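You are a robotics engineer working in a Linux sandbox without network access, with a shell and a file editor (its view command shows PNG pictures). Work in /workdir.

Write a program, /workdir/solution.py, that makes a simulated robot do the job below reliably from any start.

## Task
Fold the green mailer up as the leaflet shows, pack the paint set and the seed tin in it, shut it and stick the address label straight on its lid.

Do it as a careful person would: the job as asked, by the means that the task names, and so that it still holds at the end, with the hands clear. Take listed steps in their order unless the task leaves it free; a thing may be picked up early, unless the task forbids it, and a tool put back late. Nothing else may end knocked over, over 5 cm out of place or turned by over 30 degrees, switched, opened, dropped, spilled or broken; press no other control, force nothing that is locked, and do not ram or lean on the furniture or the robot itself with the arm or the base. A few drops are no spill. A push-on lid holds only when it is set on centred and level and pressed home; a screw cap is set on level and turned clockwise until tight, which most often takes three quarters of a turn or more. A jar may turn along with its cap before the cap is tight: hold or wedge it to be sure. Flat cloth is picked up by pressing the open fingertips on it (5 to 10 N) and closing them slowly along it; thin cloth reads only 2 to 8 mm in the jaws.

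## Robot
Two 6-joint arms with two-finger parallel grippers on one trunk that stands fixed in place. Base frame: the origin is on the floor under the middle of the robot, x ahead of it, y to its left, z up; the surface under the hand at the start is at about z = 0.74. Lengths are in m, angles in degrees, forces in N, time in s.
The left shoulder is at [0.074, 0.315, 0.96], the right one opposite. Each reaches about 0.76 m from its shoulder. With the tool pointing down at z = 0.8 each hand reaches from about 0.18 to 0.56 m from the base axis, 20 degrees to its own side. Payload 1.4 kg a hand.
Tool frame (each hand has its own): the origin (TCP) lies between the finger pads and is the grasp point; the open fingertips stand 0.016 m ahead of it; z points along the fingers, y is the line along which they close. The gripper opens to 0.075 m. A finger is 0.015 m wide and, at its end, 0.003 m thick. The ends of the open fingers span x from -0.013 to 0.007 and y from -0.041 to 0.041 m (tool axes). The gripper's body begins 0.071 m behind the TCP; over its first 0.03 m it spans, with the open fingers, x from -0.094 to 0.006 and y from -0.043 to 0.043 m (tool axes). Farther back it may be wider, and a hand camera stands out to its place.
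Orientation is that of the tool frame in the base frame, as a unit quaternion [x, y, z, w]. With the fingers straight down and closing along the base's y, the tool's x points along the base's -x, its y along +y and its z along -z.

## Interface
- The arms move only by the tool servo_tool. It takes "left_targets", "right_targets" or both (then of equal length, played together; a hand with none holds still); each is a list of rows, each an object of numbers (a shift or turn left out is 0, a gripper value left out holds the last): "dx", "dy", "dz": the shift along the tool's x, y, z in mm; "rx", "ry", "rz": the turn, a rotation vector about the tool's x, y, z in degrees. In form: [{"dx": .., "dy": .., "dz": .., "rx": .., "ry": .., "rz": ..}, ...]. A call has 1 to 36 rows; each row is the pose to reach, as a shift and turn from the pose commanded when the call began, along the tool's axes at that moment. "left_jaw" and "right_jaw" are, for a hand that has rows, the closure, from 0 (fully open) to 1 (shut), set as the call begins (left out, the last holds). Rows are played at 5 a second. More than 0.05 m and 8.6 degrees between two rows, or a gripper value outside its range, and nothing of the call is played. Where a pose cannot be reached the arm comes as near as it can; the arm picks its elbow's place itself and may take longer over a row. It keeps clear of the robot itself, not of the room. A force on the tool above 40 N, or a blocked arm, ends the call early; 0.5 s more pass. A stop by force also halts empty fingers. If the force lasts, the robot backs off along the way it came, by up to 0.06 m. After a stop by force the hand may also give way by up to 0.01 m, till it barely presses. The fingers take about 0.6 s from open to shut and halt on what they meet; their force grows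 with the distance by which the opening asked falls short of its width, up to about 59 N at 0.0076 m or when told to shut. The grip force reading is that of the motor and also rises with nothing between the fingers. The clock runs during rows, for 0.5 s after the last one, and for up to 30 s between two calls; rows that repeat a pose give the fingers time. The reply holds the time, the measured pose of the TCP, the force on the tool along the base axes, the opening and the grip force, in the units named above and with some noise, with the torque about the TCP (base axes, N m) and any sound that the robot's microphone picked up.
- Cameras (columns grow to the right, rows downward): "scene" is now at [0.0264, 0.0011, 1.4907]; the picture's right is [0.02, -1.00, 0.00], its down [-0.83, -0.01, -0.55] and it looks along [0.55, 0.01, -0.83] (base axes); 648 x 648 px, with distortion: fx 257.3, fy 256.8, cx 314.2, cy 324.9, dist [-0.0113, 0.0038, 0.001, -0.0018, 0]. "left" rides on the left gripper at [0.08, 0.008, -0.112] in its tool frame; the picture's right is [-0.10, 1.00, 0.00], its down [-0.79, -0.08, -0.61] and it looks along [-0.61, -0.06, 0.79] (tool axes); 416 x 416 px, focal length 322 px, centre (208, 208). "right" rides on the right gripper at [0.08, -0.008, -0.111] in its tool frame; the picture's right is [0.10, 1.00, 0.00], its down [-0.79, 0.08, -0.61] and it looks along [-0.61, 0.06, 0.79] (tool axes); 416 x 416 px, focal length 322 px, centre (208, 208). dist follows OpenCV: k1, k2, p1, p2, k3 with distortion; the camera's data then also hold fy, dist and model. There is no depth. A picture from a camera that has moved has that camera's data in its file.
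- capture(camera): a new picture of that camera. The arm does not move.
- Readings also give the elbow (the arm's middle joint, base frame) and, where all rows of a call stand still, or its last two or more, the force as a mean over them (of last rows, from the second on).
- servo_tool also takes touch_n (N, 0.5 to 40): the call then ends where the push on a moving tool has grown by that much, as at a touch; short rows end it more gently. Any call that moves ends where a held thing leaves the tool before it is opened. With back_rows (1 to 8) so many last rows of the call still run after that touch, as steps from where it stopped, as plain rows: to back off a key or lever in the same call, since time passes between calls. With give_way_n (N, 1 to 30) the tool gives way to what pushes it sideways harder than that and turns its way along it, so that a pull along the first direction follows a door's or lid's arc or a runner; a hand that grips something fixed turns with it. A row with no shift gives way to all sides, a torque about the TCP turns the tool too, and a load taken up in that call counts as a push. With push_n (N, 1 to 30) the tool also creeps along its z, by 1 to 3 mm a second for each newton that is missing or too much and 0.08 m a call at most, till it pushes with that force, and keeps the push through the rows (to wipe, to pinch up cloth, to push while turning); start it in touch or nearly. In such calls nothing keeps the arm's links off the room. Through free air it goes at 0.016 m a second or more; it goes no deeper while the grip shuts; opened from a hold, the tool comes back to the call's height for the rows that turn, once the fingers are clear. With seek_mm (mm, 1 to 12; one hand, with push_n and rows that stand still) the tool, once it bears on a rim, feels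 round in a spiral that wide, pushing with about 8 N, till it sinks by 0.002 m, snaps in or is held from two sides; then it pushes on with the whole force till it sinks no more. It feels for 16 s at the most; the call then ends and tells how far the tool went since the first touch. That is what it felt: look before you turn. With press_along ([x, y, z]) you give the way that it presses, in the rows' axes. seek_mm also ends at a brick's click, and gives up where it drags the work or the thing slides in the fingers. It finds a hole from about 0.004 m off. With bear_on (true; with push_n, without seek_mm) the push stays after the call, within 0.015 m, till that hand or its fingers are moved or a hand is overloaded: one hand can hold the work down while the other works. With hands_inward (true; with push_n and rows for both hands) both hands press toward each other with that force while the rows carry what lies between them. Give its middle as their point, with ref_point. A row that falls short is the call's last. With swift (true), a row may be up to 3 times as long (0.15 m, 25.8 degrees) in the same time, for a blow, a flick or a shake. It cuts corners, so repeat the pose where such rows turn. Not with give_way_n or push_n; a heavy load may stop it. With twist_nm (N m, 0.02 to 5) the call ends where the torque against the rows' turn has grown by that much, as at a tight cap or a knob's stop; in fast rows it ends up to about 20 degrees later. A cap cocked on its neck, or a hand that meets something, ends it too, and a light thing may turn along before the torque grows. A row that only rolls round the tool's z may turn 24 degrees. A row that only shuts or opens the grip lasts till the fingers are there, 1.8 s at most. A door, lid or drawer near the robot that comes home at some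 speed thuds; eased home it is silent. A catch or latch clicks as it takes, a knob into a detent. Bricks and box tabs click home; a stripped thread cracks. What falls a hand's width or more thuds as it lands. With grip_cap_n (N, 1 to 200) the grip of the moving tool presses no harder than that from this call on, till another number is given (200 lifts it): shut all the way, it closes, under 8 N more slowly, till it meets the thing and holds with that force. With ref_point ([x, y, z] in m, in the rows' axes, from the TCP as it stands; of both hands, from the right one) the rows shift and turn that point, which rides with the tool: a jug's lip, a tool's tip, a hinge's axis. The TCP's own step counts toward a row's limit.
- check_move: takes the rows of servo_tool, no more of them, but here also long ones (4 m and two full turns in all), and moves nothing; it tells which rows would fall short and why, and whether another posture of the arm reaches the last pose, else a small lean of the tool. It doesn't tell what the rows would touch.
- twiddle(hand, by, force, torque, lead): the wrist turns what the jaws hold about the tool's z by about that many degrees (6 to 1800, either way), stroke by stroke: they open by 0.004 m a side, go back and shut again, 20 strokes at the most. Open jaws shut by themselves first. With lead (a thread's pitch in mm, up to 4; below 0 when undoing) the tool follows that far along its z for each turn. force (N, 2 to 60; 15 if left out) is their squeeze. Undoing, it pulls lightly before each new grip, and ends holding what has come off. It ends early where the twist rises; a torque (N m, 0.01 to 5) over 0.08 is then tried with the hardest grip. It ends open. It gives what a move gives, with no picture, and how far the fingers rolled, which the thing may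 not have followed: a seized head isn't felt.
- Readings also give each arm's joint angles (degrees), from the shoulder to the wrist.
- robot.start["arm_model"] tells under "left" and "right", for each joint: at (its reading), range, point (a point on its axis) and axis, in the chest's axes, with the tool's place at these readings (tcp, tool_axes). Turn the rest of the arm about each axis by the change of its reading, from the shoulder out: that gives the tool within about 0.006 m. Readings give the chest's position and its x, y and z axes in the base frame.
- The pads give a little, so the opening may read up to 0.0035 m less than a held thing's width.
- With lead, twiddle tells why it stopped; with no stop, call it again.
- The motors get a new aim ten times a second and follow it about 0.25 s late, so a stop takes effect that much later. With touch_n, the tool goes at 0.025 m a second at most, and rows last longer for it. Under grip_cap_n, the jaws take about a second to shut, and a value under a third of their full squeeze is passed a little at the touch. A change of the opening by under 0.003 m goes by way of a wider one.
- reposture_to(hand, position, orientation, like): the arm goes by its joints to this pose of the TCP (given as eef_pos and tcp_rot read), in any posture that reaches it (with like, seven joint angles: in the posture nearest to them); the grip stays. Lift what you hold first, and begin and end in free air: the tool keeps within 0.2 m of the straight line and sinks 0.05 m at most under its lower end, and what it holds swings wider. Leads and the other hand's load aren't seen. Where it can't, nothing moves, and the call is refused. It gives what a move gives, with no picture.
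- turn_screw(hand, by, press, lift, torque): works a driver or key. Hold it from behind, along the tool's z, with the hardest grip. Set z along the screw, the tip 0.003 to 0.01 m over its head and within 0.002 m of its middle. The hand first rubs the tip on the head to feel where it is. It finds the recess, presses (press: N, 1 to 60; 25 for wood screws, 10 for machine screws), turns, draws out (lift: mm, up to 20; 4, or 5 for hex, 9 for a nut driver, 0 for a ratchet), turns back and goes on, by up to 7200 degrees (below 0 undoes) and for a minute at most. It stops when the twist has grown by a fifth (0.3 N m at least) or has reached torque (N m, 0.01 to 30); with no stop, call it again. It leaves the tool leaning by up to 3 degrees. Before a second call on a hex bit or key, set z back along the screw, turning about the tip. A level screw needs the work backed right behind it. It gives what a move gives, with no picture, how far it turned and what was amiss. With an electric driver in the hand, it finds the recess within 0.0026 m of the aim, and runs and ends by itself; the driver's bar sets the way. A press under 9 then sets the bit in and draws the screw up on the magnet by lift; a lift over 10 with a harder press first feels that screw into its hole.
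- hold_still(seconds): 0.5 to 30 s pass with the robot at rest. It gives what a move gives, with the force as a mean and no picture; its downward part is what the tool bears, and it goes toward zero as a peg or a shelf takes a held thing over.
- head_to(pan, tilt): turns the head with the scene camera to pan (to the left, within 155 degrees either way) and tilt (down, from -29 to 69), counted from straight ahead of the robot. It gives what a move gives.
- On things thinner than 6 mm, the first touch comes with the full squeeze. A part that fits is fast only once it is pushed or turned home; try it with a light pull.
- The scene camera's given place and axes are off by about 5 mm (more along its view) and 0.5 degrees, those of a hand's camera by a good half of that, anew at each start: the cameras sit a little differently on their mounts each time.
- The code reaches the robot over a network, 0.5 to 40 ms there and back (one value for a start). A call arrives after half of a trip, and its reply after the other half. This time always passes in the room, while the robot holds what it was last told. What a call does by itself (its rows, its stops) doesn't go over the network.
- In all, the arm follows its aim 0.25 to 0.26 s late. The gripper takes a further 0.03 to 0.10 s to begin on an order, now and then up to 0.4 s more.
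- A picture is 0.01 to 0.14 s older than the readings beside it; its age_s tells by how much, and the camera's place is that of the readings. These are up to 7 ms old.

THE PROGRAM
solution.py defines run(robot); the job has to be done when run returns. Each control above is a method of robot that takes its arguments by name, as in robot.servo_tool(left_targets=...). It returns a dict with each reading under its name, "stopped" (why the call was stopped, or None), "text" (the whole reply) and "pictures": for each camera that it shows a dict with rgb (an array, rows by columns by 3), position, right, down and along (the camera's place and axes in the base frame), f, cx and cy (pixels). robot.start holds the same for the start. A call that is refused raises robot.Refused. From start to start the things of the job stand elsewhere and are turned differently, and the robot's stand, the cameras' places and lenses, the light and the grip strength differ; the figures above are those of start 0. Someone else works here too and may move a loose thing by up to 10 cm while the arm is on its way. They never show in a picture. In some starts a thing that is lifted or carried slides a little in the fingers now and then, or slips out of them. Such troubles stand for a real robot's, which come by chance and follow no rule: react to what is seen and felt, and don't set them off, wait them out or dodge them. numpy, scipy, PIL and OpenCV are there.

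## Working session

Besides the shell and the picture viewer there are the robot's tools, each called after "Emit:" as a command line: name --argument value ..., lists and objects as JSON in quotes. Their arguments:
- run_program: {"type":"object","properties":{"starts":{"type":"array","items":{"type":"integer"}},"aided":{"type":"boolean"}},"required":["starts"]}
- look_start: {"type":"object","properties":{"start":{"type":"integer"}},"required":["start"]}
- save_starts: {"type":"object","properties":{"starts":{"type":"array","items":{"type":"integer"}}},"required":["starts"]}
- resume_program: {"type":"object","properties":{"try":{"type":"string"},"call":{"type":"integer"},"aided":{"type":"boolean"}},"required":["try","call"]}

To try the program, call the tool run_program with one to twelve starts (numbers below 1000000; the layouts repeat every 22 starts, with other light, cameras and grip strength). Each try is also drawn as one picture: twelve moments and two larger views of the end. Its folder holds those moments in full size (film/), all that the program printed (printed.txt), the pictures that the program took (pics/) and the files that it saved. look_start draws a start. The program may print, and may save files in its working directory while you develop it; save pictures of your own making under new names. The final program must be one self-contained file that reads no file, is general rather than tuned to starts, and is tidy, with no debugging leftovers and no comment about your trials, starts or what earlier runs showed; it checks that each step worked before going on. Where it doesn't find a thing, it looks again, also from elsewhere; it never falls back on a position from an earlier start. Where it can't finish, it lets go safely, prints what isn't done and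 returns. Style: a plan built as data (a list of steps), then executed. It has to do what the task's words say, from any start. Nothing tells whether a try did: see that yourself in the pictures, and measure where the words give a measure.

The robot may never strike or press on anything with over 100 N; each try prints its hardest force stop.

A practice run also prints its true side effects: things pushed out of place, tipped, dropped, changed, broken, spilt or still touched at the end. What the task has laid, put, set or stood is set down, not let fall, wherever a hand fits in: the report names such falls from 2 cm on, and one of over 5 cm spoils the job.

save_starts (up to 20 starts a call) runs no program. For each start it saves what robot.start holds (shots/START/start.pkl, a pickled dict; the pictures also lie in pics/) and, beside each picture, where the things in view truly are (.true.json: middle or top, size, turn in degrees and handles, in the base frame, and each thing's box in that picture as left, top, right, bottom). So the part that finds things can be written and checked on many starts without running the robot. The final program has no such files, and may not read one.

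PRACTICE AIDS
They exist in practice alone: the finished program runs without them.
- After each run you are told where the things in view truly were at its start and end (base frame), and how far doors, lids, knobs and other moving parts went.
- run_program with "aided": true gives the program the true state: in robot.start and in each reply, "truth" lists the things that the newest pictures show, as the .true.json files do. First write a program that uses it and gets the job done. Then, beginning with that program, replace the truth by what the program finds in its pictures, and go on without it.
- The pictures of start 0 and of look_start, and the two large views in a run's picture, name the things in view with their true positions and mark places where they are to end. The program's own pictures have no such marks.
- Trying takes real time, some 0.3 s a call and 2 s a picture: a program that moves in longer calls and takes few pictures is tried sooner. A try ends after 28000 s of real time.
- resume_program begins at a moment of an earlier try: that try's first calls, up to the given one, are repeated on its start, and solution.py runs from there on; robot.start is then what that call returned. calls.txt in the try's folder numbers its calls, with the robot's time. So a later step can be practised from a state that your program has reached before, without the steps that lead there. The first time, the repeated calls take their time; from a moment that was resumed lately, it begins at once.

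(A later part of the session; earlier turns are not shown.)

```bash
cd /workdir && ls && wc -l src/*.py dev/*.py && cat src/a_base.py
```

```text
dev
o.sh
pics
runs
shots
solution.py
src
start0
tmp
tools_montage.py
   298 src/a_base.py
   285 src/b_sight.py
   235 src/d_cell.py
    49 src/e_survey.py
   182 src/f_touch.py
   225 src/g_fold.py
     8 dev/build.py
    10 dev/cam.py
    22 dev/common.py
    23 dev/e1.py
    13 dev/e2.py
    21 dev/e3.py
    24 dev/e4.py
    22 dev/e5.py
    32 dev/e6.py
    18 dev/e7.py
    22 dev/e8.py
    35 dev/e9.py
    12 dev/ed.py
    10 dev/f1.py
     9 dev/f10.py
    21 dev/f2.py
    14 dev/f3.py
    28 dev/f4.py
    22 dev/f5.py
    19 dev/f6.py
    11 dev/f7.py
    11 dev/f8.py
     7 dev/f9.py
    24 dev/fake.py
    40 dev/flat.py
    44 dev/flat2.py
    39 dev/g7.py
     5 dev/hist.py
     5 dev/last.py
    80 dev/lib0.py
   139 dev/lib1.py
    93 dev/model.py
    17 dev/mont.py
    17 dev/reach.py
     4 dev/st.py
    23 dev/t1.py
    13 dev/t10.py
    16 dev/t11.py
    29 dev/t2.py
    26 dev/t3.py
    15 dev/t4.py
     9 dev/t5.py
    38 dev/t6.py
    32 dev/t7.py
    13 dev/t8.py
     9 dev/t9.py
    26 dev/vis.py
   106 dev/wrap.py
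    53 dev/x16.py
  2603 total
"""Folds the green mailer, packs the paint set and the seed tin, shuts the lid and labels it.

Lengths are in m and poses are 4 x 4 matrices in the base frame, unless a name or a comment says
otherwise. Places on the mailer are in mm: x to its right, y towards its lid, z up from the table.
"""
import re
from collections import namedtuple
from functools import cached_property, partial

import cv2
import numpy as np
from scipy.ndimage import map_coordinates
from scipy.spatial.transform import Rotation

TABLE = 0.74
HANDS = ('left', 'right')
OTHER = {'left': 'right', 'right': 'left'}
SIDE = {'left': -1, 'right': 1}          # along the mailer's x
MM = 0.001
RANDOM = np.random.default_rng(0)


class Trouble(Exception):
    """A step did not go as planned."""


# ------------------------------------------------------------------------------------- geometry

def unit(v):
    v = np.asarray(v, float)
    return v / np.maximum(np.linalg.norm(v, axis=-1, keepdims=True), 1e-12)


def cos_sin(degrees):
    return np.cos(np.radians(degrees)), np.sin(np.radians(degrees))


def wrap(degrees, period=360):
    return (degrees + period / 2) % period - period / 2


def shift(*xyz):
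    xyz = np.asarray(xyz[0] if len(xyz) == 1 else xyz, float)
    pose = np.tile(np.eye(4), xyz.shape[:-1] + (1, 1))
    pose[..., :3, 3] = xyz
    return pose


def turn(axis, degrees):
    i, j = {'x': (1, 2), 'y': (2, 0), 'z': (0, 1)}[axis]
    c, s = cos_sin(degrees)
    pose = np.tile(np.eye(4), np.shape(c) + (1, 1))
    pose[..., i, i], pose[..., i, j], pose[..., j, i], pose[..., j, j] = c, -s, s, c
    return pose


def rigid(move, rotation_vector):
    pose = shift(move)
    pose[:3, :3] = cv2.Rodrigues(np.radians(np.asarray(rotation_vector, float)))[0]
    return pose


def rotation_vector(pose):
    return Rotation.from_matrix(pose[..., :3, :3]).as_rotvec(degrees=True)


def inverse(pose):
    return np.linalg.inv(pose)


def apply(pose, points):
    points = np.asarray(points, float)
    if points.ndim == 1:
        return pose[..., :3, :3] @ points + pose[..., :3, 3]
    return points @ np.swapaxes(pose[..., :3, :3], -1, -2) + pose[..., None, :3, 3]


def between(a, b, share, pivot=(0, 0, 0)):
    """Poses on the way from a to b, with the pivot (given in their frame) on a straight line."""
    share = np.asarray(share, float)[:, None]
    poses = shift(apply(a, pivot) * (1 - share) + apply(b, pivot) * share)
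    poses[:, :3, :3] = a[:3, :3] @ Rotation.from_rotvec(
        share * rotation_vector(inverse(a) @ b), degrees=True).as_matrix()
    return poses @ shift(-np.asarray(pivot, float))


def yaw_of(pose):
    return np.degrees(np.arctan2(pose[1, 0], pose[0, 0]))


class Block(namedtuple('Block', 'pose size')):
    def distance(self, points):
        beyond = np.abs(apply(inverse(self.pose), points)) - np.asarray(self.size) / 2
        return np.linalg.norm(np.maximum(beyond, 0), axis=-1) + np.minimum(beyond.max(-1), 0)


# ----------------------------------------------------------------------------------------- arms

class Arm:
    """Kinematics and shape of one arm. Joint angles are in degrees and alike for both arms.

    `error` holds what the motors' readings miss: 6 joint offsets, the shift (mm) and tilt of the
    arm's foot, the shift (mm) and turn of the hand's camera, and 4 joints' sag per N m."""

    AXES = (2, 1, 1, 1, 0, 2)
    LOW = np.array([-140, -80, 22, -85, -85, -114])
    HIGH = np.array([140, 112, 170, 85, 85, 114])
    STIFFNESS = np.radians([80, 80, 80, 10, 10, 10])        # N m a degree, of the motors
    GIVE = np.array([0.15, 0.06, 0.07, 0.5, 0.6, 0.5])      # degrees an N m, beyond the motors
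    FRICTION = np.array([0.13, 0.38, 0.22, 0.15, 0.12, 0.15])   # degrees by which a joint lags
    SPREAD = np.array([2.5] * 6 + [10, 10, 5, 0.7, 0.7] + [2.5] * 3 + [0.5] * 3 + [0.1, 0.1, 0.3, 0.3])
    # Balls (x, y, z, radius in mm, tool frame) that fill one shut finger and the gripper's body.
    FINGER = np.array([(0, 1.5, 12, 3), (-3, 2, 3, 5), (-8, 2.5, -9, 7), (-14, 4, -24, 10),
                       (-8, 6, -46, 8), (-30, 6, -42, 11), (-52, 6, -52, 10)])
    BODY = np.array([(x, y, -82, 14) for x in (-6, -82) for y in (-32, -11, 11, 32)] +
                    [(-44, -18, -85, 27), (-44, 18, -85, 27), (-44, 0, -125, 34), (15, 0, -121, 9),
                     (40, 0, -121, 9), (62, 0, -121, 10), (87, 0, -121, 23), (-44, 0, -170, 38),
                     (-88, 0, -112, 20), (-78, 0, -60, 17)])

    def __init__(self, hand):
        self.foot = shift(0.06, -0.3 * SIDE[hand], 0.96)
        self.error = np.zeros(len(self.SPREAD))

    def links(self, q):
        q = np.moveaxis(np.asarray(q, float), -1, 0)
        frames = [self.foot @ turn('z', q[0])]
        frames.append(frames[-1] @ shift(0.02, 0, 0) @ turn('y', q[1]))
        frames.append(frames[-1] @ shift(0, 0, 0.264) @ turn('y', q[2]))
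        frames.append(frames[-1] @ shift(-0.06, 0, 0.245) @ turn('y', q[3]))
        frames.append(frames[-1] @ shift(0, 0, 0.074) @ turn('x', q[4]))
        frames.append(frames[-1] @ turn('z', q[5]))
        frames.append(frames[-1] @ shift(0.044, 0, 0.1663))
        return frames

    def read_pose(self, q):
        return self.links(q)[-1]

    def read_joints(self, pose):
        """Joint angles at which the motors read this pose; NaN where it is too far away."""
        wrist = apply(pose, (-0.044, 0, -0.1663)) - self.foot[:3, 3]
        swing = np.degrees(np.arctan2(wrist[..., 1], wrist[..., 0]))
        m = turn('z', -swing) @ pose
        pitch = np.arctan2(m[..., 0, 2], m[..., 2, 2]) % (2 * np.pi)
        out = np.hypot(wrist[..., 0], wrist[..., 1]) - 0.02 - 0.074 * np.sin(pitch)
        up = wrist[..., 2] - 0.074 * np.cos(pitch)
        upper, fore = 0.264, np.hypot(0.06, 0.245)
        with np.errstate(invalid='ignore'):
            bend = np.arccos((out ** 2 + up ** 2 - upper ** 2 - fore ** 2) / (2 * upper * fore))
        shoulder = np.arctan2(out, up) - np.arctan2(fore * np.sin(bend), upper + fore * np.cos(bend))
        elbow = bend + np.arctan2(0.06, 0.245)
        rest = (shoulder, elbow, pitch - shoulder - elbow, -np.arcsin(np.clip(m[..., 1, 2], -1, 1)),
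                np.arctan2(m[..., 1, 0], m[..., 1, 1]))
        return np.stack([swing] + [np.degrees(a) for a in rest], -1)

    @staticmethod
    def levers(frames, point):
        """Torque on each joint for a unit force at the point: (..., 6, 3)."""
        return np.stack([np.cross(f[..., :3, axis], point - f[..., :3, 3])
                         for f, axis in zip(frames, Arm.AXES)], -2)

    def joint_error(self, q, error):
        frames = self.links(q)
        weight = -self.levers(frames, apply(frames[5], (0, 0, 0.04)))[..., 2] * [0, 22, 18, 11, 9, 0]
        return error[:6] + weight * (self.GIVE + np.r_[0, error[17:21], 0])

    def foot_error(self, error):
        return self.foot @ rigid(error[6:9] * MM, [*error[9:11], 0]) @ inverse(self.foot)

    def pose(self, q, error=None):
        """Where the tool truly is when the motors read q."""
        error = self.error if error is None else error
        return self.foot_error(error) @ self.read_pose(q + self.joint_error(q, error))

    def joints(self, pose):
        q = self.read_joints(inverse(self.foot_error(self.error)) @ pose)
        return q - self.joint_error(q, self.error)

    def slack(self, q):
        """Degrees to the nearest end of a joint's range."""
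        return np.nan_to_num(np.minimum(q - self.LOW, self.HIGH - q).min(-1), nan=-90)

    def lead(self, q, force):
        """How far the command must lie beyond q for the fingertips to push with this force."""
        frames = self.links(q)
        torque = (self.levers(frames, apply(frames[-1], (0, 0, 0.012))) * np.asarray(force)[..., None, :]).sum(-1)
        return torque * (1 / self.STIFFNESS + self.GIVE)

    def push(self, q, command):
        """The force with which the fingertips push, from how far the joints trail their command."""
        frames = self.links(q)
        weight = 1 / np.array([0.4, 0.6, 0.6, 0.07, 0.07, 0.07])
        levers = self.levers(frames, apply(frames[-1], (0, 0, 0.012)))
        return np.linalg.lstsq(levers * weight[:, None], (command - q) * self.STIFFNESS * weight, rcond=None)[0]

    def haste(self, q, step):
        """The force that the motors would read if their aim jumped by this step."""
        frames = self.links(q)
        axes = [frame[:3, axis] for frame, axis in zip(frames, self.AXES)]
        return np.linalg.norm(np.linalg.solve(np.c_[self.levers(frames, frames[-1][:3, 3]), axes],
                                              step * self.STIFFNESS)[:3])

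    def balls(self, q, opening):
        """Centres and radii of balls that fill the arm: fingers in pairs from their tips, then the rest."""
        frames = self.links(q + self.joint_error(q, self.error))
        finger = self.FINGER + [0, opening / 2, 0, 0]
        hand = np.vstack([np.stack([finger, finger * [1, -1, 1, 1]], 1).reshape(-1, 4), self.BODY]) * MM
        wrist = np.array([(-0.072, 0, 0.075, 0.042), (-0.05, 0, 0.03, 0.036), (0, 0, 0, 0.048)])
        fore = np.array([(-0.06, 0, z, 0.038) for z in (0.2, 0.15, 0.1, 0.05)] + [(0, 0, 0, 0.055)])
        parts = ((frames[6], hand), (frames[3], wrist), (frames[2], fore))
        foot = self.foot_error(self.error)
        return (np.concatenate([apply(foot @ f, b[:, :3]) for f, b in parts], -2),
                np.concatenate([b[:, 3] for _, b in parts]))


# --------------------------------------------------------------------------------------- mailer

CARD = 2.8
Panel = namedtuple('Panel', 'parent hinge outline sides')


def make_panels():
    """Each panel's parent, hinge frame (x along the crease, y into the panel) and flat outline."""
    def both(half):
        return half + [(-x, y) for x, y in half[::-1]]

    ear = [(90, 58.7), (137, 58.7), (142.2, 63), (142.2, 102.5), (118, 115.7), (90, 117.4)]
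    wing = [(82, 122), (100, 127.5), (113, 136.7), (126, 151.5), (136, 169.5), (136, 204), (82, 223)]
    rows = [('base', None, 0, 0, 0, both([(93.1, -56.5), (93.1, 56.5)])),
            ('front wall', 'base', 0, -56.5, 180, both([(90, -119.5), (90, -56.5)])),
            ('back wall', 'base', 0, 56.5, 0, both([(90, 56.5), (90, 119.6)])),
            ('lid', 'back wall', 0, 119.6, 0, both([(82, 119.6), (82, 229)])),
            ('tuck flap', 'lid', 0, 229, 0, both([(77, 229), (77, 268), (71, 280), (59, 285.3)]))]
    for side, s in SIDE.items():
        for name, parent, x, y, outline in (
                ('front ear', 'front wall', 90, -88, [(x, -y) for x, y in ear]),
                ('back ear', 'back wall', 90, 88, ear),
                ('outer wall', 'base', 93.1, 0, [(93.1, -57.7), (156.4, -57.7), (156.4, 57.7), (93.1, 57.7)]),
                ('wall top', side + ' outer wall', 156.4, 0, [(156.4, -53.4), (163, -53.3), (163, 53.3), (156.4, 53.4)]),
                ('inner wall', side + ' wall top', 163, 0, [(163, -53.3), (225.6, -51.3), (225.6, 51.3), (163, 53.3)]),
                ('lid wing', 'lid', 82, 187, wing)):
            rows.append((f'{side} {name}', parent, s * x, y, -90 * s, [(s * x, y) for x, y in outline]))
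    panels = {}
    for name, parent, x, y, heading, outline in rows:
        hinge = shift(x * MM, y * MM, CARD / 2 * MM) @ turn('z', heading)
        corners = apply(inverse(hinge), np.c_[outline, np.full(len(outline), CARD / 2)] * MM)
        if cv2.contourArea(corners[:, :2].astype(np.float32), True) < 0:
            corners = corners[::-1]
        normals = np.cross(unit(np.roll(corners, -1, 0) - corners), (0, 0, 1))
        panels[name] = Panel(parent, hinge, corners, np.resize(np.c_[normals, (corners * normals).sum(1)], (8, 4)))
    return panels


PANELS = make_panels()
STEP_TO = {name: inverse(PANELS[p.parent].hinge) @ p.hinge for name, p in PANELS.items() if p.parent}


class Mailer(dict):
    """The mailer's state: 'x', 'y' (mm, base frame), 'yaw', each crease's angle by its panel, and
    'rear', the angle by which its base stands up from the front crease."""

    def __missing__(self, key):
        return 0.0

    def changed(self, changes):
        return Mailer({**self, **changes})

    @property
    def pose(self):
        return shift(self['x'] * MM, self['y'] * MM, TABLE) @ turn('z', self['yaw'])

    def at(self, *xyz):
        """The mailer's frame, moved to a place given in mm."""
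        return self.pose @ shift(np.array(xyz, float) * MM)

    def frames(self):
        """Each panel's frame: x along its crease, y towards its far edge, z out of its inner face."""
        pivot = PANELS['front wall'].hinge
        frames = {'base': self.pose @ pivot @ turn('x', -self['rear']) @ inverse(pivot) @ PANELS['base'].hinge}
        for (name, step), fold in zip(STEP_TO.items(), turn('x', [self[name] for name in STEP_TO])):
            frames[name] = frames[PANELS[name].parent] @ step @ fold
        return frames

    def stack(self):
        return np.array(list(self.frames().values()))

    def distance(self, points, skip=()):
        nearest = np.full(points.shape[:-1], np.inf)
        for name, frame in self.frames().items():
            if name not in skip:
                local = apply(inverse(frame), points)
                nearest = np.minimum(nearest, np.hypot(np.maximum(outside(name, local), 0), local[..., 2]))
        return nearest - CARD / 2 * MM


def outside(name, local):
    """How far points, given in a panel's frame, lie beyond its outline."""
    sides = PANELS[name].sides
    return (local @ sides[:, :3].T - sides[:, 3]).max(-1)
```

```bash
cd /workdir && cat src/d_cell.py src/e_survey.py
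```

```text
# --------------------------------------------------------------------------------------- motion

DOWN = turn('y', 180)                    # fingers down, hand camera towards the robot
PARK = {hand: shift(0.2, -0.53 * SIDE[hand], 1.0) @ turn('z', -40 * SIDE[hand]) @ DOWN for hand in HANDS}
STAND = Block(shift(0, 0, 0.878), (0.32, 1.0, 0.036))
MAST = Block(shift(-0.02, 0, 1.2), (0.16, 0.14, 0.8))
HEAD = np.array([0.03, 0, 1.49])
OPEN = 75                                # mm
TIP = np.array([0, 0, 0.014])
JOINT_STEP = np.array([5, 5, 5, 6.5, 6.5, 7.5])      # degrees a row, in free air
NO_FORCE = np.zeros(3)
Way = namedtuple('Way', 'pose force opening', defaults=[NO_FORCE, 0])


class Cell:
    """The robot, with what is known about its arms and the things on the table."""

    def __init__(self, robot):
        self.robot, self.reply = robot, robot.start
        self.arms = {hand: Arm(hand) for hand in HANDS}
        self.mounts = {hand: inverse(self.read_pose(hand)) @ given_pose(robot.start['pictures'][hand])
                       for hand in HANDS}
        self.opening = {hand: robot.start[hand + '_grip_width'] / MM for hand in HANDS}
        self.command, self.aim, self.force, self.lag = {}, {}, {}, {}
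        self.scene_error = np.eye(4)
        self.blocks = {'stand': STAND, 'mast': MAST}
        self.mailer = None
        self.clicks = 0
        self.forget_commands(HANDS)

    def read_pose(self, hand):
        pose = shift(self.reply[hand + '_eef_pos'])
        pose[:3, :3] = Rotation.from_quat(self.reply[hand + '_tcp_rot']).as_matrix()
        return pose

    def joints(self, hand):
        return self.arms[hand].read_joints(self.read_pose(hand))

    def pose(self, hand):
        return self.arms[hand].pose(self.joints(hand))

    def aimed(self, hand):
        return self.arms[hand].pose(self.aim[hand])

    def push(self, hand):
        arm = self.arms[hand]
        return arm.push(self.joints(hand), arm.read_joints(self.command[hand]) - self.lag[hand] * arm.FRICTION)

    def grip(self, hand):
        return self.reply[hand + '_grip_width'] / MM

    def forget_commands(self, hands):
        for hand in hands:
            self.command[hand], self.aim[hand] = self.read_pose(hand), self.joints(hand)
            self.force[hand], self.lag[hand] = NO_FORCE, np.zeros(6)

    def wait(self, seconds):
        self.reply = self.robot.hold_still(seconds=seconds)

    def look(self, camera):
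        picture = self.robot.capture(camera=camera)['pictures'][camera]
        joints = {hand: self.joints(hand) for hand in HANDS}
        if camera in HANDS:
            joints[camera] = self.arms[camera].read_joints(given_pose(picture) @ inverse(self.mounts[camera]))
            pose = self.eye(camera, joints[camera], self.arms[camera].error)
        else:
            pose = given_pose(picture) @ self.scene_error
        view = View(picture, pose, [self.arms[hand].balls(joints[hand], self.grip(hand)) for hand in HANDS])
        view.joints = joints.get(camera)
        return view

    def eye(self, hand, q, error):
        return self.arms[hand].pose(q, error) @ self.mounts[hand] @ rigid(error[11:14] * MM, error[14:17])

    def room(self, hand, q, opening, mailer=None, touching=False, skip=()):
        """The arm's least distance from the table, the things on it and the mailer. With `touching`
        the ends of the fingers may be at the table and the mailer."""
        centres, radii = self.arms[hand].balls(np.nan_to_num(q), opening)
        gaps = centres[..., 2] - TABLE
        if mailer:
            gaps = np.minimum(gaps, mailer.distance(centres, skip))
        if touching:
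            gaps[..., :8] += np.repeat([0.1, 0.016, 0.011, 0.005], 2)
        for name, block in self.blocks.items():
            if name not in skip:
                gaps = np.minimum(gaps, block.distance(centres))
        return (gaps - radii).min(-1)

    def apart(self, q, opening=None):
        (a, a_radii), (b, b_radii) = [self.arms[hand].balls(q[hand], (opening or self.opening)[hand]) for hand in HANDS]
        squares = (a * a).sum(-1)[..., None] + (b * b).sum(-1)[..., None, :] - 2 * a @ np.swapaxes(b, -1, -2)
        return (np.sqrt(np.abs(squares)) - a_radii[:, None] - b_radii).min((-1, -2))

    def commands(self, tracks, slowness):
        """Rows that the servo takes, as (number in the tracks, {hand: (pose, lag)})."""
        rows, last = [], {hand: (self.command[hand], self.lag[hand]) for hand in tracks}
        led = {hand: self.aim[hand] + self.arms[hand].lead(self.aim[hand], self.force[hand]) for hand in tracks}
        for number, together in enumerate(zip(*tracks.values())):
            count, now = 0, {}
            for hand, (q, force) in zip(tracks, together):
                arm = self.arms[hand]
                step = q + arm.lead(q, force) - led[hand]
                led[hand], lag = led[hand] + step, np.clip(last[hand][1] + step / 0.15, -1, 1)
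                if arm.slack(led[hand]) < -2:
                    raise Trouble(f'the {hand} hand cannot reach')
                now[hand] = arm.read_pose(led[hand] + lag * arm.FRICTION), lag
                change = inverse(last[hand][0]) @ now[hand][0]
                count = max(count, np.linalg.norm(change[:3, 3]) / 0.048,
                            np.linalg.norm(rotation_vector(change)) / 8.2, arm.haste(q, step) / 50)
            for share in np.linspace(0, 1, (int(count) + 1) * slowness + 1)[1:]:
                rows.append((number, {hand: (between(last[hand][0], pose, [share])[0], lag)
                                      for hand, (pose, lag) in now.items()}))
            last = now
        return rows

    def play(self, tracks, jaws=None, slowness=1, **options):
        """Plays, for each hand given, a track of (joint angles, force); `jaws` are openings in mm.
        After a jolt that stops the robot and then is gone, the rest is played more slowly."""
        rows = self.commands(tracks, slowness)
        still = {hand: [(self.aim[hand], self.force[hand])] for hand in HANDS if hand not in tracks}
        closures = {hand + '_jaw': float(np.clip(1 - opening / OPEN, 0, 1)) for hand, opening in (jaws or {}).items()}
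        while rows:
            steps = {hand: inverse(self.command[hand]) @ [row[hand][0] for _, row in rows[:36]] for hand in tracks}
            count = min(np.cumprod(np.linalg.norm(rotation_vector(s), axis=1) < 120).sum() for s in steps.values())
            targets = {hand + '_targets': [dict(zip(('dx', 'dy', 'dz', 'rx', 'ry', 'rz'), map(float, row)))
                                           for row in np.c_[s[:, :3, 3] / MM, rotation_vector(s)][:count]]
                       for hand, s in steps.items()}
            verdict = self.robot.check_move(**targets)['text']
            if 'fall short' in verdict:
                raise Trouble(verdict)
            self.reply = self.robot.servo_tool(**targets, **closures, **options)
            self.opening.update(jaws or {})
            self.clicks += 'click' in self.reply['text']
            stopped = self.reply['stopped']
            if stopped:
                self.forget_commands(HANDS)
                jolt = re.search(r'row (\d+) \((\w+) hand\): the (force|held thing)', stopped)
                if not jolt or slowness > 2 or np.linalg.norm(self.reply[jolt[2] + '_force']) > 25:
                    raise Trouble(stopped)
                print('JOLT', jolt[0], [f.name for f in traceback.extract_stack()][-5:-1])
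                first = rows[np.clip(int(jolt[1]) - 2, 0, count - 1)][0]
                self.play(still, slowness=3)
                return self.play({hand: track[first:] for hand, track in tracks.items()}, jaws, slowness + 1, **options)
            if 'out of reach' in self.reply['text']:
                self.forget_commands(tracks)
                raise Trouble('a move fell short')
            for hand, (pose, lag) in rows[count - 1][1].items():
                self.command[hand], self.lag[hand] = pose, lag
                self.aim[hand], self.force[hand] = tracks[hand][rows[count - 1][0]]
            rows = rows[count:]

    def move(self, ways, speed=0.05, jaws=None, **options):
        """Moves the fingertips of the hands given in straight lines through equally many ways."""
        tracks = {hand: [] for hand in ways}
        last = [Way(self.aimed(hand), self.force[hand]) for hand in ways]
        for together in zip(*ways.values()):
            together = [way if isinstance(way, Way) else Way(way) for way in together]
            count = 1 + int(max(max(np.linalg.norm(apply(b.pose, TIP) - apply(a.pose, TIP)) / (0.2 * speed),
                                    np.linalg.norm(rotation_vector(inverse(a.pose) @ b.pose)) / 5,
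                                    np.linalg.norm(b.force - a.force) / 2) for a, b in zip(last, together)))
            share = np.arange(1, count + 1) / count
            for hand, a, b in zip(ways, last, together):
                tracks[hand] += zip(self.arms[hand].joints(between(a.pose, b.pose, share, TIP)),
                                    a.force + np.outer(share, b.force - a.force))
            last = together
        self.play(tracks, jaws, **options)

    def follow(self, hand, ways, most, **options):
        """Goes through the ways, each time with the push (at most so many newtons) that the last one took.
        Ends early where it takes much more; gives the number of ways gone."""
        extra = 0
        for gone, way in enumerate(ways, 1):
            planned, along = np.linalg.norm(way.force), unit(way.force)
            self.move({hand: [Way(way.pose, along * np.clip(planned + extra, 0, most))]}, jaws={hand: way.opening}, **options)
            extra = self.push(hand) @ along - planned
            probe(self, 'f', hand)
            if np.linalg.norm(self.push(hand)) > most + 6:
                break
        return gone

    def set_jaws(self, hand, opening, rows=3, **options):
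        self.play({hand: [(self.aim[hand], self.force[hand])] * rows}, {hand: opening}, **options)

    def travel(self, hand, pose, opening=None):
        """Takes the hand through free air to the pose, round whatever is in the way."""
        arm, start = self.arms[hand], self.aim[hand]
        opening = self.opening[hand] if opening is None else opening
        widest = {**self.opening, hand: max(opening, self.opening[hand])}
        goal = arm.joints(pose)
        if arm.slack(goal) < -2:
            raise Trouble(f'the {hand} hand cannot reach')

        def room(q):
            return np.minimum(self.room(hand, q, widest[hand], self.mailer), self.apart({**self.aim, hand: q}, widest))

        def line(stops, step):
            return np.vstack([np.linspace(a, b, 2 + int(np.abs(b - a).max() / step))[1:] for a, b in zip(stops, stops[1:])])

        def shortfall(stops):
            q = np.vstack([start, line(stops, 1.5)])
            gaps, tips = room(q), apply(arm.read_pose(q), TIP)
            wanted = np.minimum.reduce([np.full(len(q), 0.025)] + [
                gaps[end] - 0.003 + 0.2 * np.linalg.norm(tips - tips[end], axis=1) for end in (0, -1)])
            return (wanted - gaps).max()

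        random = np.random.default_rng(0)
        ends = (self.aimed(hand), pose)
        routes = [[start, goal]]
        for size in np.linspace(0.03, 0.25, 300):
            vias = [arm.joints(shift(size * (random.normal(0, 0.4, 3) + (0, 0, 0.7))) @ end
                               @ shift(0, 0, -size * random.random())) for end in ends]
            if random.random() < 0.3:
                vias.insert(1, arm.joints(PARK[hand]) * 0.5 + (start + goal) / 4 + random.normal(0, 15, 6))
            routes.append([start] + [via for via in vias if arm.slack(via) > 0 and random.random() < 0.8] + [goal])
        routes.sort(key=lambda stops: len(line(stops, 1.5)))
        best = (np.inf, None)
        for stops in routes:
            best = min(best, (shortfall(stops), stops), key=lambda pair: pair[0])
            if best[0] <= 0:
                break
        if best[0] > 0.012:
            raise Trouble(f'the {hand} hand has no free way')
        path = np.vstack([start, line(best[1], 1)])
        rows = np.cumsum([0] + [max(np.abs(step / JOINT_STEP).max(), arm.haste(q, step) / 45)
                                for q, step in zip(path, np.diff(path, axis=0))])
        when = np.r_[0.4, np.arange(1.2, rows[-1], 1), rows[-1], rows[-1]]
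        self.play({hand: [(q, NO_FORCE) for q in np.transpose([np.interp(when, rows, q) for q in path.T])]},
                  {hand: opening})

    def park(self, *hands):
        for hand in hands or HANDS:
            if np.abs(self.aimed(hand) - PARK[hand]).max() > 0.05:
                self.travel(hand, PARK[hand])


# --------------------------------------------------------------------------------------- survey

def survey(cell):
    cell.park()
    cell.reply = cell.robot.head_to(pan=0, tilt=58)
    view = cell.look('scene')
    blank, share = find_blank(view)
    if share < 0.85:
        raise Trouble('the flat mailer is not in sight')
    given = view.pose

    def model(numbers):
        return ([given @ rigid(numbers[:3] * MM, numbers[3:6])],
                blank.changed({key: blank[key] + n for key, n in zip(('x', 'y', 'yaw'), numbers[6:])}))

    numbers, _ = fit_rims([view], model, [4, 4, 6, 0.5, 0.5, 0.5, 20, 20, 10], (6, 3, 2, 2))
    cell.mailer = model(numbers)[1]
    cell.scene_error = cell.scene_error @ inverse(given) @ view.pose


def calibrate(cell, hand):
    """Learns what the arm's readings miss from its camera's pictures of the flat mailer."""
    arm, random, count = cell.arms[hand], RANDOM, 4000
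    poses = (shift(cell.mailer.at(0, 50, 0)[:3, 3] + random.uniform((-0.15, -0.17, 0.06), (0.1, 0.17, 0.15), (count, 3)))
             @ turn('z', random.uniform(-130, 130, count)) @ DOWN
             @ turn('y', random.uniform(-30, 40, count)) @ turn('x', random.uniform(-50, 50, count)))
    q = arm.joints(poses)
    frames = cell.mailer.stack()
    rims = apply(inverse(poses @ cell.mounts[hand]), placed(frames, RIM_PANEL, RIM_POINT)[RIM_ACROSS < 0])
    right, down = np.moveaxis(rims[..., :2] / np.maximum(rims[..., 2:], 1e-3), -1, 0)
    seen = ((np.abs(right) < 0.6) & (down > -0.6) & (down < 0.1)).sum(1)
    q = q[(arm.slack(q) > 6) & (cell.room(hand, q, 0) > 0.04) & (seen > 90)]
    chosen = [cell.aim[hand]]
    for _ in range(11):
        chosen.append(q[np.linalg.norm((q[:, None] - chosen) * [2, 2, 1, 1, 1.5, 0.6], axis=2).min(1).argmax()])
    views = []
    for q in sorted(chosen[1:], key=lambda q: q[5]):
        cell.travel(hand, arm.pose(q), 0)
        views.append(cell.look(hand))
    cell.park(hand)
    q = np.array([view.joints for view in views])
    error, agreeing = fit_rims(views, lambda numbers: (cell.eye(hand, q, numbers), cell.mailer),
                               arm.SPREAD, (60, 60, 40, 20, 12, 6, 4, 3))
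    print(hand, error.round(1), agreeing)
    if np.median(agreeing) < 50:
        raise Trouble(f"the {hand} hand's pictures do not match the mailer")
    arm.error = error
```

```bash
cd /workdir && cat src/f_touch.py
```

```text
# ----------------------------------------------------------------------------- planning of touches

def make_attitudes():
    """Orientations of the tool, from fingers straight down to nearly level."""
    rows = [(heading, lean, roll - heading) for lean in range(0, 90, 10)
            for heading in np.linspace(0, 360, max(1, 4 * round(8 * cos_sin(lean)[1])), endpoint=False)
            for roll in range(0, 360, 15)]
    heading, lean, roll = np.array(rows).T
    return turn('z', heading) @ turn('y', lean) @ turn('z', roll) @ DOWN


def make_hull():
    """Points along the edges of the shut fingers, from TIP."""
    z = np.arange(16, -42, -2)
    back, front, thick = (np.interp(-z, (-16, 0, 22, 48), sizes)
                          for sizes in ((-6, -19, -42, -88), (5, 5.5, 6, 6), (2.4, 4.8, 12, 24)))
    return np.vstack([np.c_[x, side * thick, z] for x in (back, front) for side in (1, -1)]) * MM - TIP


ATTITUDES, HULL = make_attitudes(), make_hull()

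# The fingertips at a spot (x, y of the flat mailer, gap) behind a panel's outer face, pushing with
# so many newtons; without a panel, at a place (x, y, z) in the mailer's frame.
Touch = namedtuple('Touch', 'mailer panel spot push', defaults=[0])


def reach_for(touch, attitudes):
    """The tool's poses for a touch, its force, and how awkwardly the fingers meet the card."""
    hull = apply(attitudes, HULL)
    if touch.panel:
        frame = touch.mailer.frames()[touch.panel]
        spot = apply(inverse(PANELS[touch.panel].hinge), np.array([*touch.spot[:2], CARD / 2]) * MM)
        local = hull @ frame[:3, :3] + spot
        depth = (local[..., 2] - 3 * np.maximum(outside(touch.panel, local), 0)).max(-1).clip(0)
        tips = apply(frame, spot) - np.outer(depth + (CARD / 2 + touch.spot[2]) * MM, frame[:3, 2])
        sunk = (TABLE - tips[:, 2] - hull[..., 2].min(-1)).clip(0)
        tips[:, 2] += sunk
        force, awkward = frame[:3, 2] * touch.push, (depth / 0.03) ** 2 + (sunk / 0.02) ** 2
    else:
        tips = touch.mailer.at(*touch.spot)[:3, 3] - np.outer(hull[..., 2].min(-1), (0, 0, 1))
        force, awkward = np.array([0, 0, -touch.push]), np.zeros(len(attitudes))
    return shift(tips) @ attitudes @ shift(-TIP), force, awkward


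def lack(value, least, plenty):
    return ((plenty - value) / (plenty - least)).clip(0) ** 2


def strain(cell, hand, poses, force, mailers, other_ways=(), opening=0, skip=()):
    """How ill each pose suits the arm: 0 with reach and room to spare, about 1 at the limit."""
    arm, other = cell.arms[hand], cell.arms[OTHER[hand]]
    q = arm.joints(poses)
    costs = lack(arm.slack(q), 2, 20)
    live = np.flatnonzero(costs < 1.3)
    q = q[live]
    led = q + arm.lead(q, force)
    sag = np.linalg.norm((arm.read_pose(led) - arm.read_pose(q))[:, :3, 3], axis=1)
    cost = np.maximum(costs[live], lack(arm.slack(led), 1, 10)) + lack(sag, 0.11, 0.03)
    cost += np.max([lack(cell.room(hand, q, opening, mailer, True, skip), 0.003, 0.018) for mailer in mailers], 0)
    near = np.full(len(q), np.inf)
    for way in other_ways:
        there, jaws = other.joints(way.pose), {hand: opening, OTHER[hand]: way.opening}
        near = np.minimum.reduce([near, cell.apart({hand: q, OTHER[hand]: there}, jaws),
                                  cell.apart({hand: led, OTHER[hand]: there + other.lead(there, way.force)}, jaws)])
    costs[:] = 99
    costs[live] = cost + lack(near, 0.01, 0.05)
    return costs


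def plan_stroke(cell, hand, touches, other_ways=()):
    """Ways through the touches on which the hand has most room and turns least, and the worst strain."""
    attitudes = turn('z', touches[0].mailer['yaw']) @ ATTITUDES
    flat = attitudes[:, :3, :3].reshape(-1, 9).astype(np.float32)
    stages, total, last = [], None, None
    for touch in touches:
        poses, force, awkward = reach_for(touch, attitudes)
        costs = strain(cell, hand, poses, force, [touch.mailer], other_ways) + awkward
        kept, came_from = np.argsort(costs)[:700], None
        if stages:
            sums = total + 0.7 * (3 - flat[kept] @ flat[last].T)
            came_from, total = sums.argmin(1), sums.min(1) + costs[kept]
        else:
            total = costs[kept]
        stages.append((poses[kept], force, costs[kept], came_from))
        last = kept
    ways, worst, choice = [], 0, total.argmin()
    for poses, force, costs, came_from in stages[::-1]:
        ways.insert(0, Way(poses[choice], force))
        worst = max(worst, costs[choice])
        choice = None if came_from is None else came_from[choice]
    return ways, worst


def plan_hold(cell, hand, spots, force, mailers, other_ways=(), away_from=None):
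    """The best way to press the mailer down at one of the spots, and its strain."""
    attitudes = turn('z', cell.mailer['yaw']) @ ATTITUDES[ATTITUDES[:, 2, 2] < -0.6]
    poses = np.vstack([reach_for(Touch(cell.mailer, None, (*spot, CARD)[:3]), attitudes)[0] for spot in spots])
    costs = strain(cell, hand, poses, force, mailers, other_ways)
    crowding = 0
    if away_from is not None:
        bodies = apply(poses, Arm.BODY[:, :3] * MM)[:, :, None, :2]
        crowding = lack(np.linalg.norm(bodies - away_from[:, :2], axis=-1).min((1, 2)), 0, 0.15)
    best = (costs + crowding).argmin()
    return Way(poses[best], force), costs[best]


def arc(start, changes, panel, spot, push=0, to_spot=None, step=12):
    """Touches that follow the mailer from a state to that with the changes."""
    count = max(2, int(max(abs(value - start[key]) for key, value in changes.items()) / step) + 2)
    spots = np.linspace(spot, spot if to_spot is None else to_spot, count)
    return [Touch(start.changed({key: start[key] + share * (value - start[key]) for key, value in changes.items()}),
                  panel, spot, newtons)
            for share, spot, newtons in zip(np.linspace(0, 1, count), spots, np.linspace(*np.resize(push, 2), count))]


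def plan_pair(cell, hand, touches, spots, held=None):
    """A stroke of the hand and a hold of the other one that keep clear of each other, and their strain."""
    mailers, force = [touch.mailer for touch in touches[:held]], np.array([0, 0, -14])
    tips = np.array([reach_for(touch, DOWN[None])[0][0, :3, 3] for touch in touches])
    hold, _ = plan_hold(cell, OTHER[hand], spots[:1], force, mailers, away_from=tips)
    ways, worst = plan_stroke(cell, hand, touches, [hold])
    hold, cost = plan_hold(cell, OTHER[hand], spots, force, mailers, ways[::2] + ways[-1:])
    return ways, hold, max(worst, cost)


def plan_prise(cell, hand, panel, edge, spots):
    """A function that gives the ways on which a finger's pad bears on a flat panel's cut edge, the
    other hand's hold against that, and the worst strain."""
    along, radius, _ = apply(inverse(PANELS[panel].hinge), np.array([*edge, 0]) * MM)
    hinge = cell.mailer.pose @ PANELS[panel].hinge @ shift(along, 0, -CARD / 2 * MM)
    hold_force = hinge[:3, :3] @ (0, 3, -14)
    hold, _ = plan_hold(cell, OTHER[hand], spots[:1], hold_force, [cell.mailer],
                        away_from=apply(hinge, [(0, 0, 0), (0, radius, 0)]))

    def way(side, tilt, angle, push=0, lift=0, beyond=0, height=0):
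        attitude = turn('x', -8) @ turn('z', 90 - 90 * side) @ DOWN @ turn('y', -tilt)
        point = apply(turn('x', angle), (0, radius + beyond * MM, height * MM))
        return Way(hinge @ shift(point) @ attitude @ shift(-5 * MM, -side * 15 * MM, -16 * MM),
                   (hinge @ turn('x', angle))[:3, :3] @ (0, -push, lift))

    def samples(grip):
        return [way(*grip, 0, 0, -3, 12), way(*grip, 0, 10, -3), way(*grip, 25, 10, 2), way(*grip, 55, 4, 2)]

    worst, grip = min((max(strain(cell, hand, w.pose[None], w.force, [cell.mailer], [hold], 30)[0]
                           for w in samples((side, tilt))) + ((tilt - 10) / 60) ** 2, (side, tilt))
                      for side in (1, -1) for tilt in range(0, 41, 5))
    hold, cost = plan_hold(cell, OTHER[hand], spots, hold_force, [cell.mailer], samples(grip))
    return partial(way, *grip), hold, max(worst, cost)


def plan_look(cell, hand, target, distance, heading, elevation=45):
    """A pose from which the hand's camera sees the target past the fingers, from about the
    direction given, and which leaves the scene camera's sight of it free."""
    arm, cameras = cell.arms[hand], ATTITUDES @ cell.mounts[hand]
    sight = cameras[:, :3, :3] @ unit((0, -0.28, 1))
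    poses = shift(target - distance * sight - cameras[:, :3, 3]) @ ATTITUDES
    wanted = -apply(turn('z', heading) @ turn('y', -elevation), (1, 0, 0))
    costs = strain(cell, hand, poses, NO_FORCE, [cell.mailer], opening=OPEN) + 4 * (1 - sight @ wanted)
    best = np.argsort(costs)[:150]
    centres, radii = arm.balls(arm.joints(poses[best]), OPEN)
    ray = unit(HEAD - target)
    aside = (np.linalg.norm(np.cross(centres - target, ray), axis=-1) - radii).min(-1)
    return poses[best[np.nanargmin(costs[best] + lack(aside, 0.05, 0.17))]]


def watch(cell):
    """Pictures of the mailer from the head and from both sides."""
    target = cell.mailer.at(0, 20, 40)[:3, 3]
    for hand in sorted(HANDS, key=lambda hand: -cell.aimed(hand)[2, 3]):
        cell.travel(hand, plan_look(cell, hand, target, 0.42, -SIDE[hand] * 110))
    return [cell.look(camera) for camera in ('scene', *HANDS)]


def best_ways(cell, hand, options, mailers, other_ways=(), skip=()):
    """Of several lists of ways (the preferred ones first), that with the least strain, and that strain."""
    costs = np.max([strain(cell, hand, np.array([way.pose for way in ways]), ways[0].force, [mailer], other_ways,
                           ways[0].opening, skip) for ways, mailer in zip(zip(*options), mailers)], 0)
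    best = (costs + np.linspace(0, 0.3, len(options))).argmin()
    print('best', best, round(costs[best], 2), att(cell, options[best][-1].pose))
    return options[best], costs[best]
```

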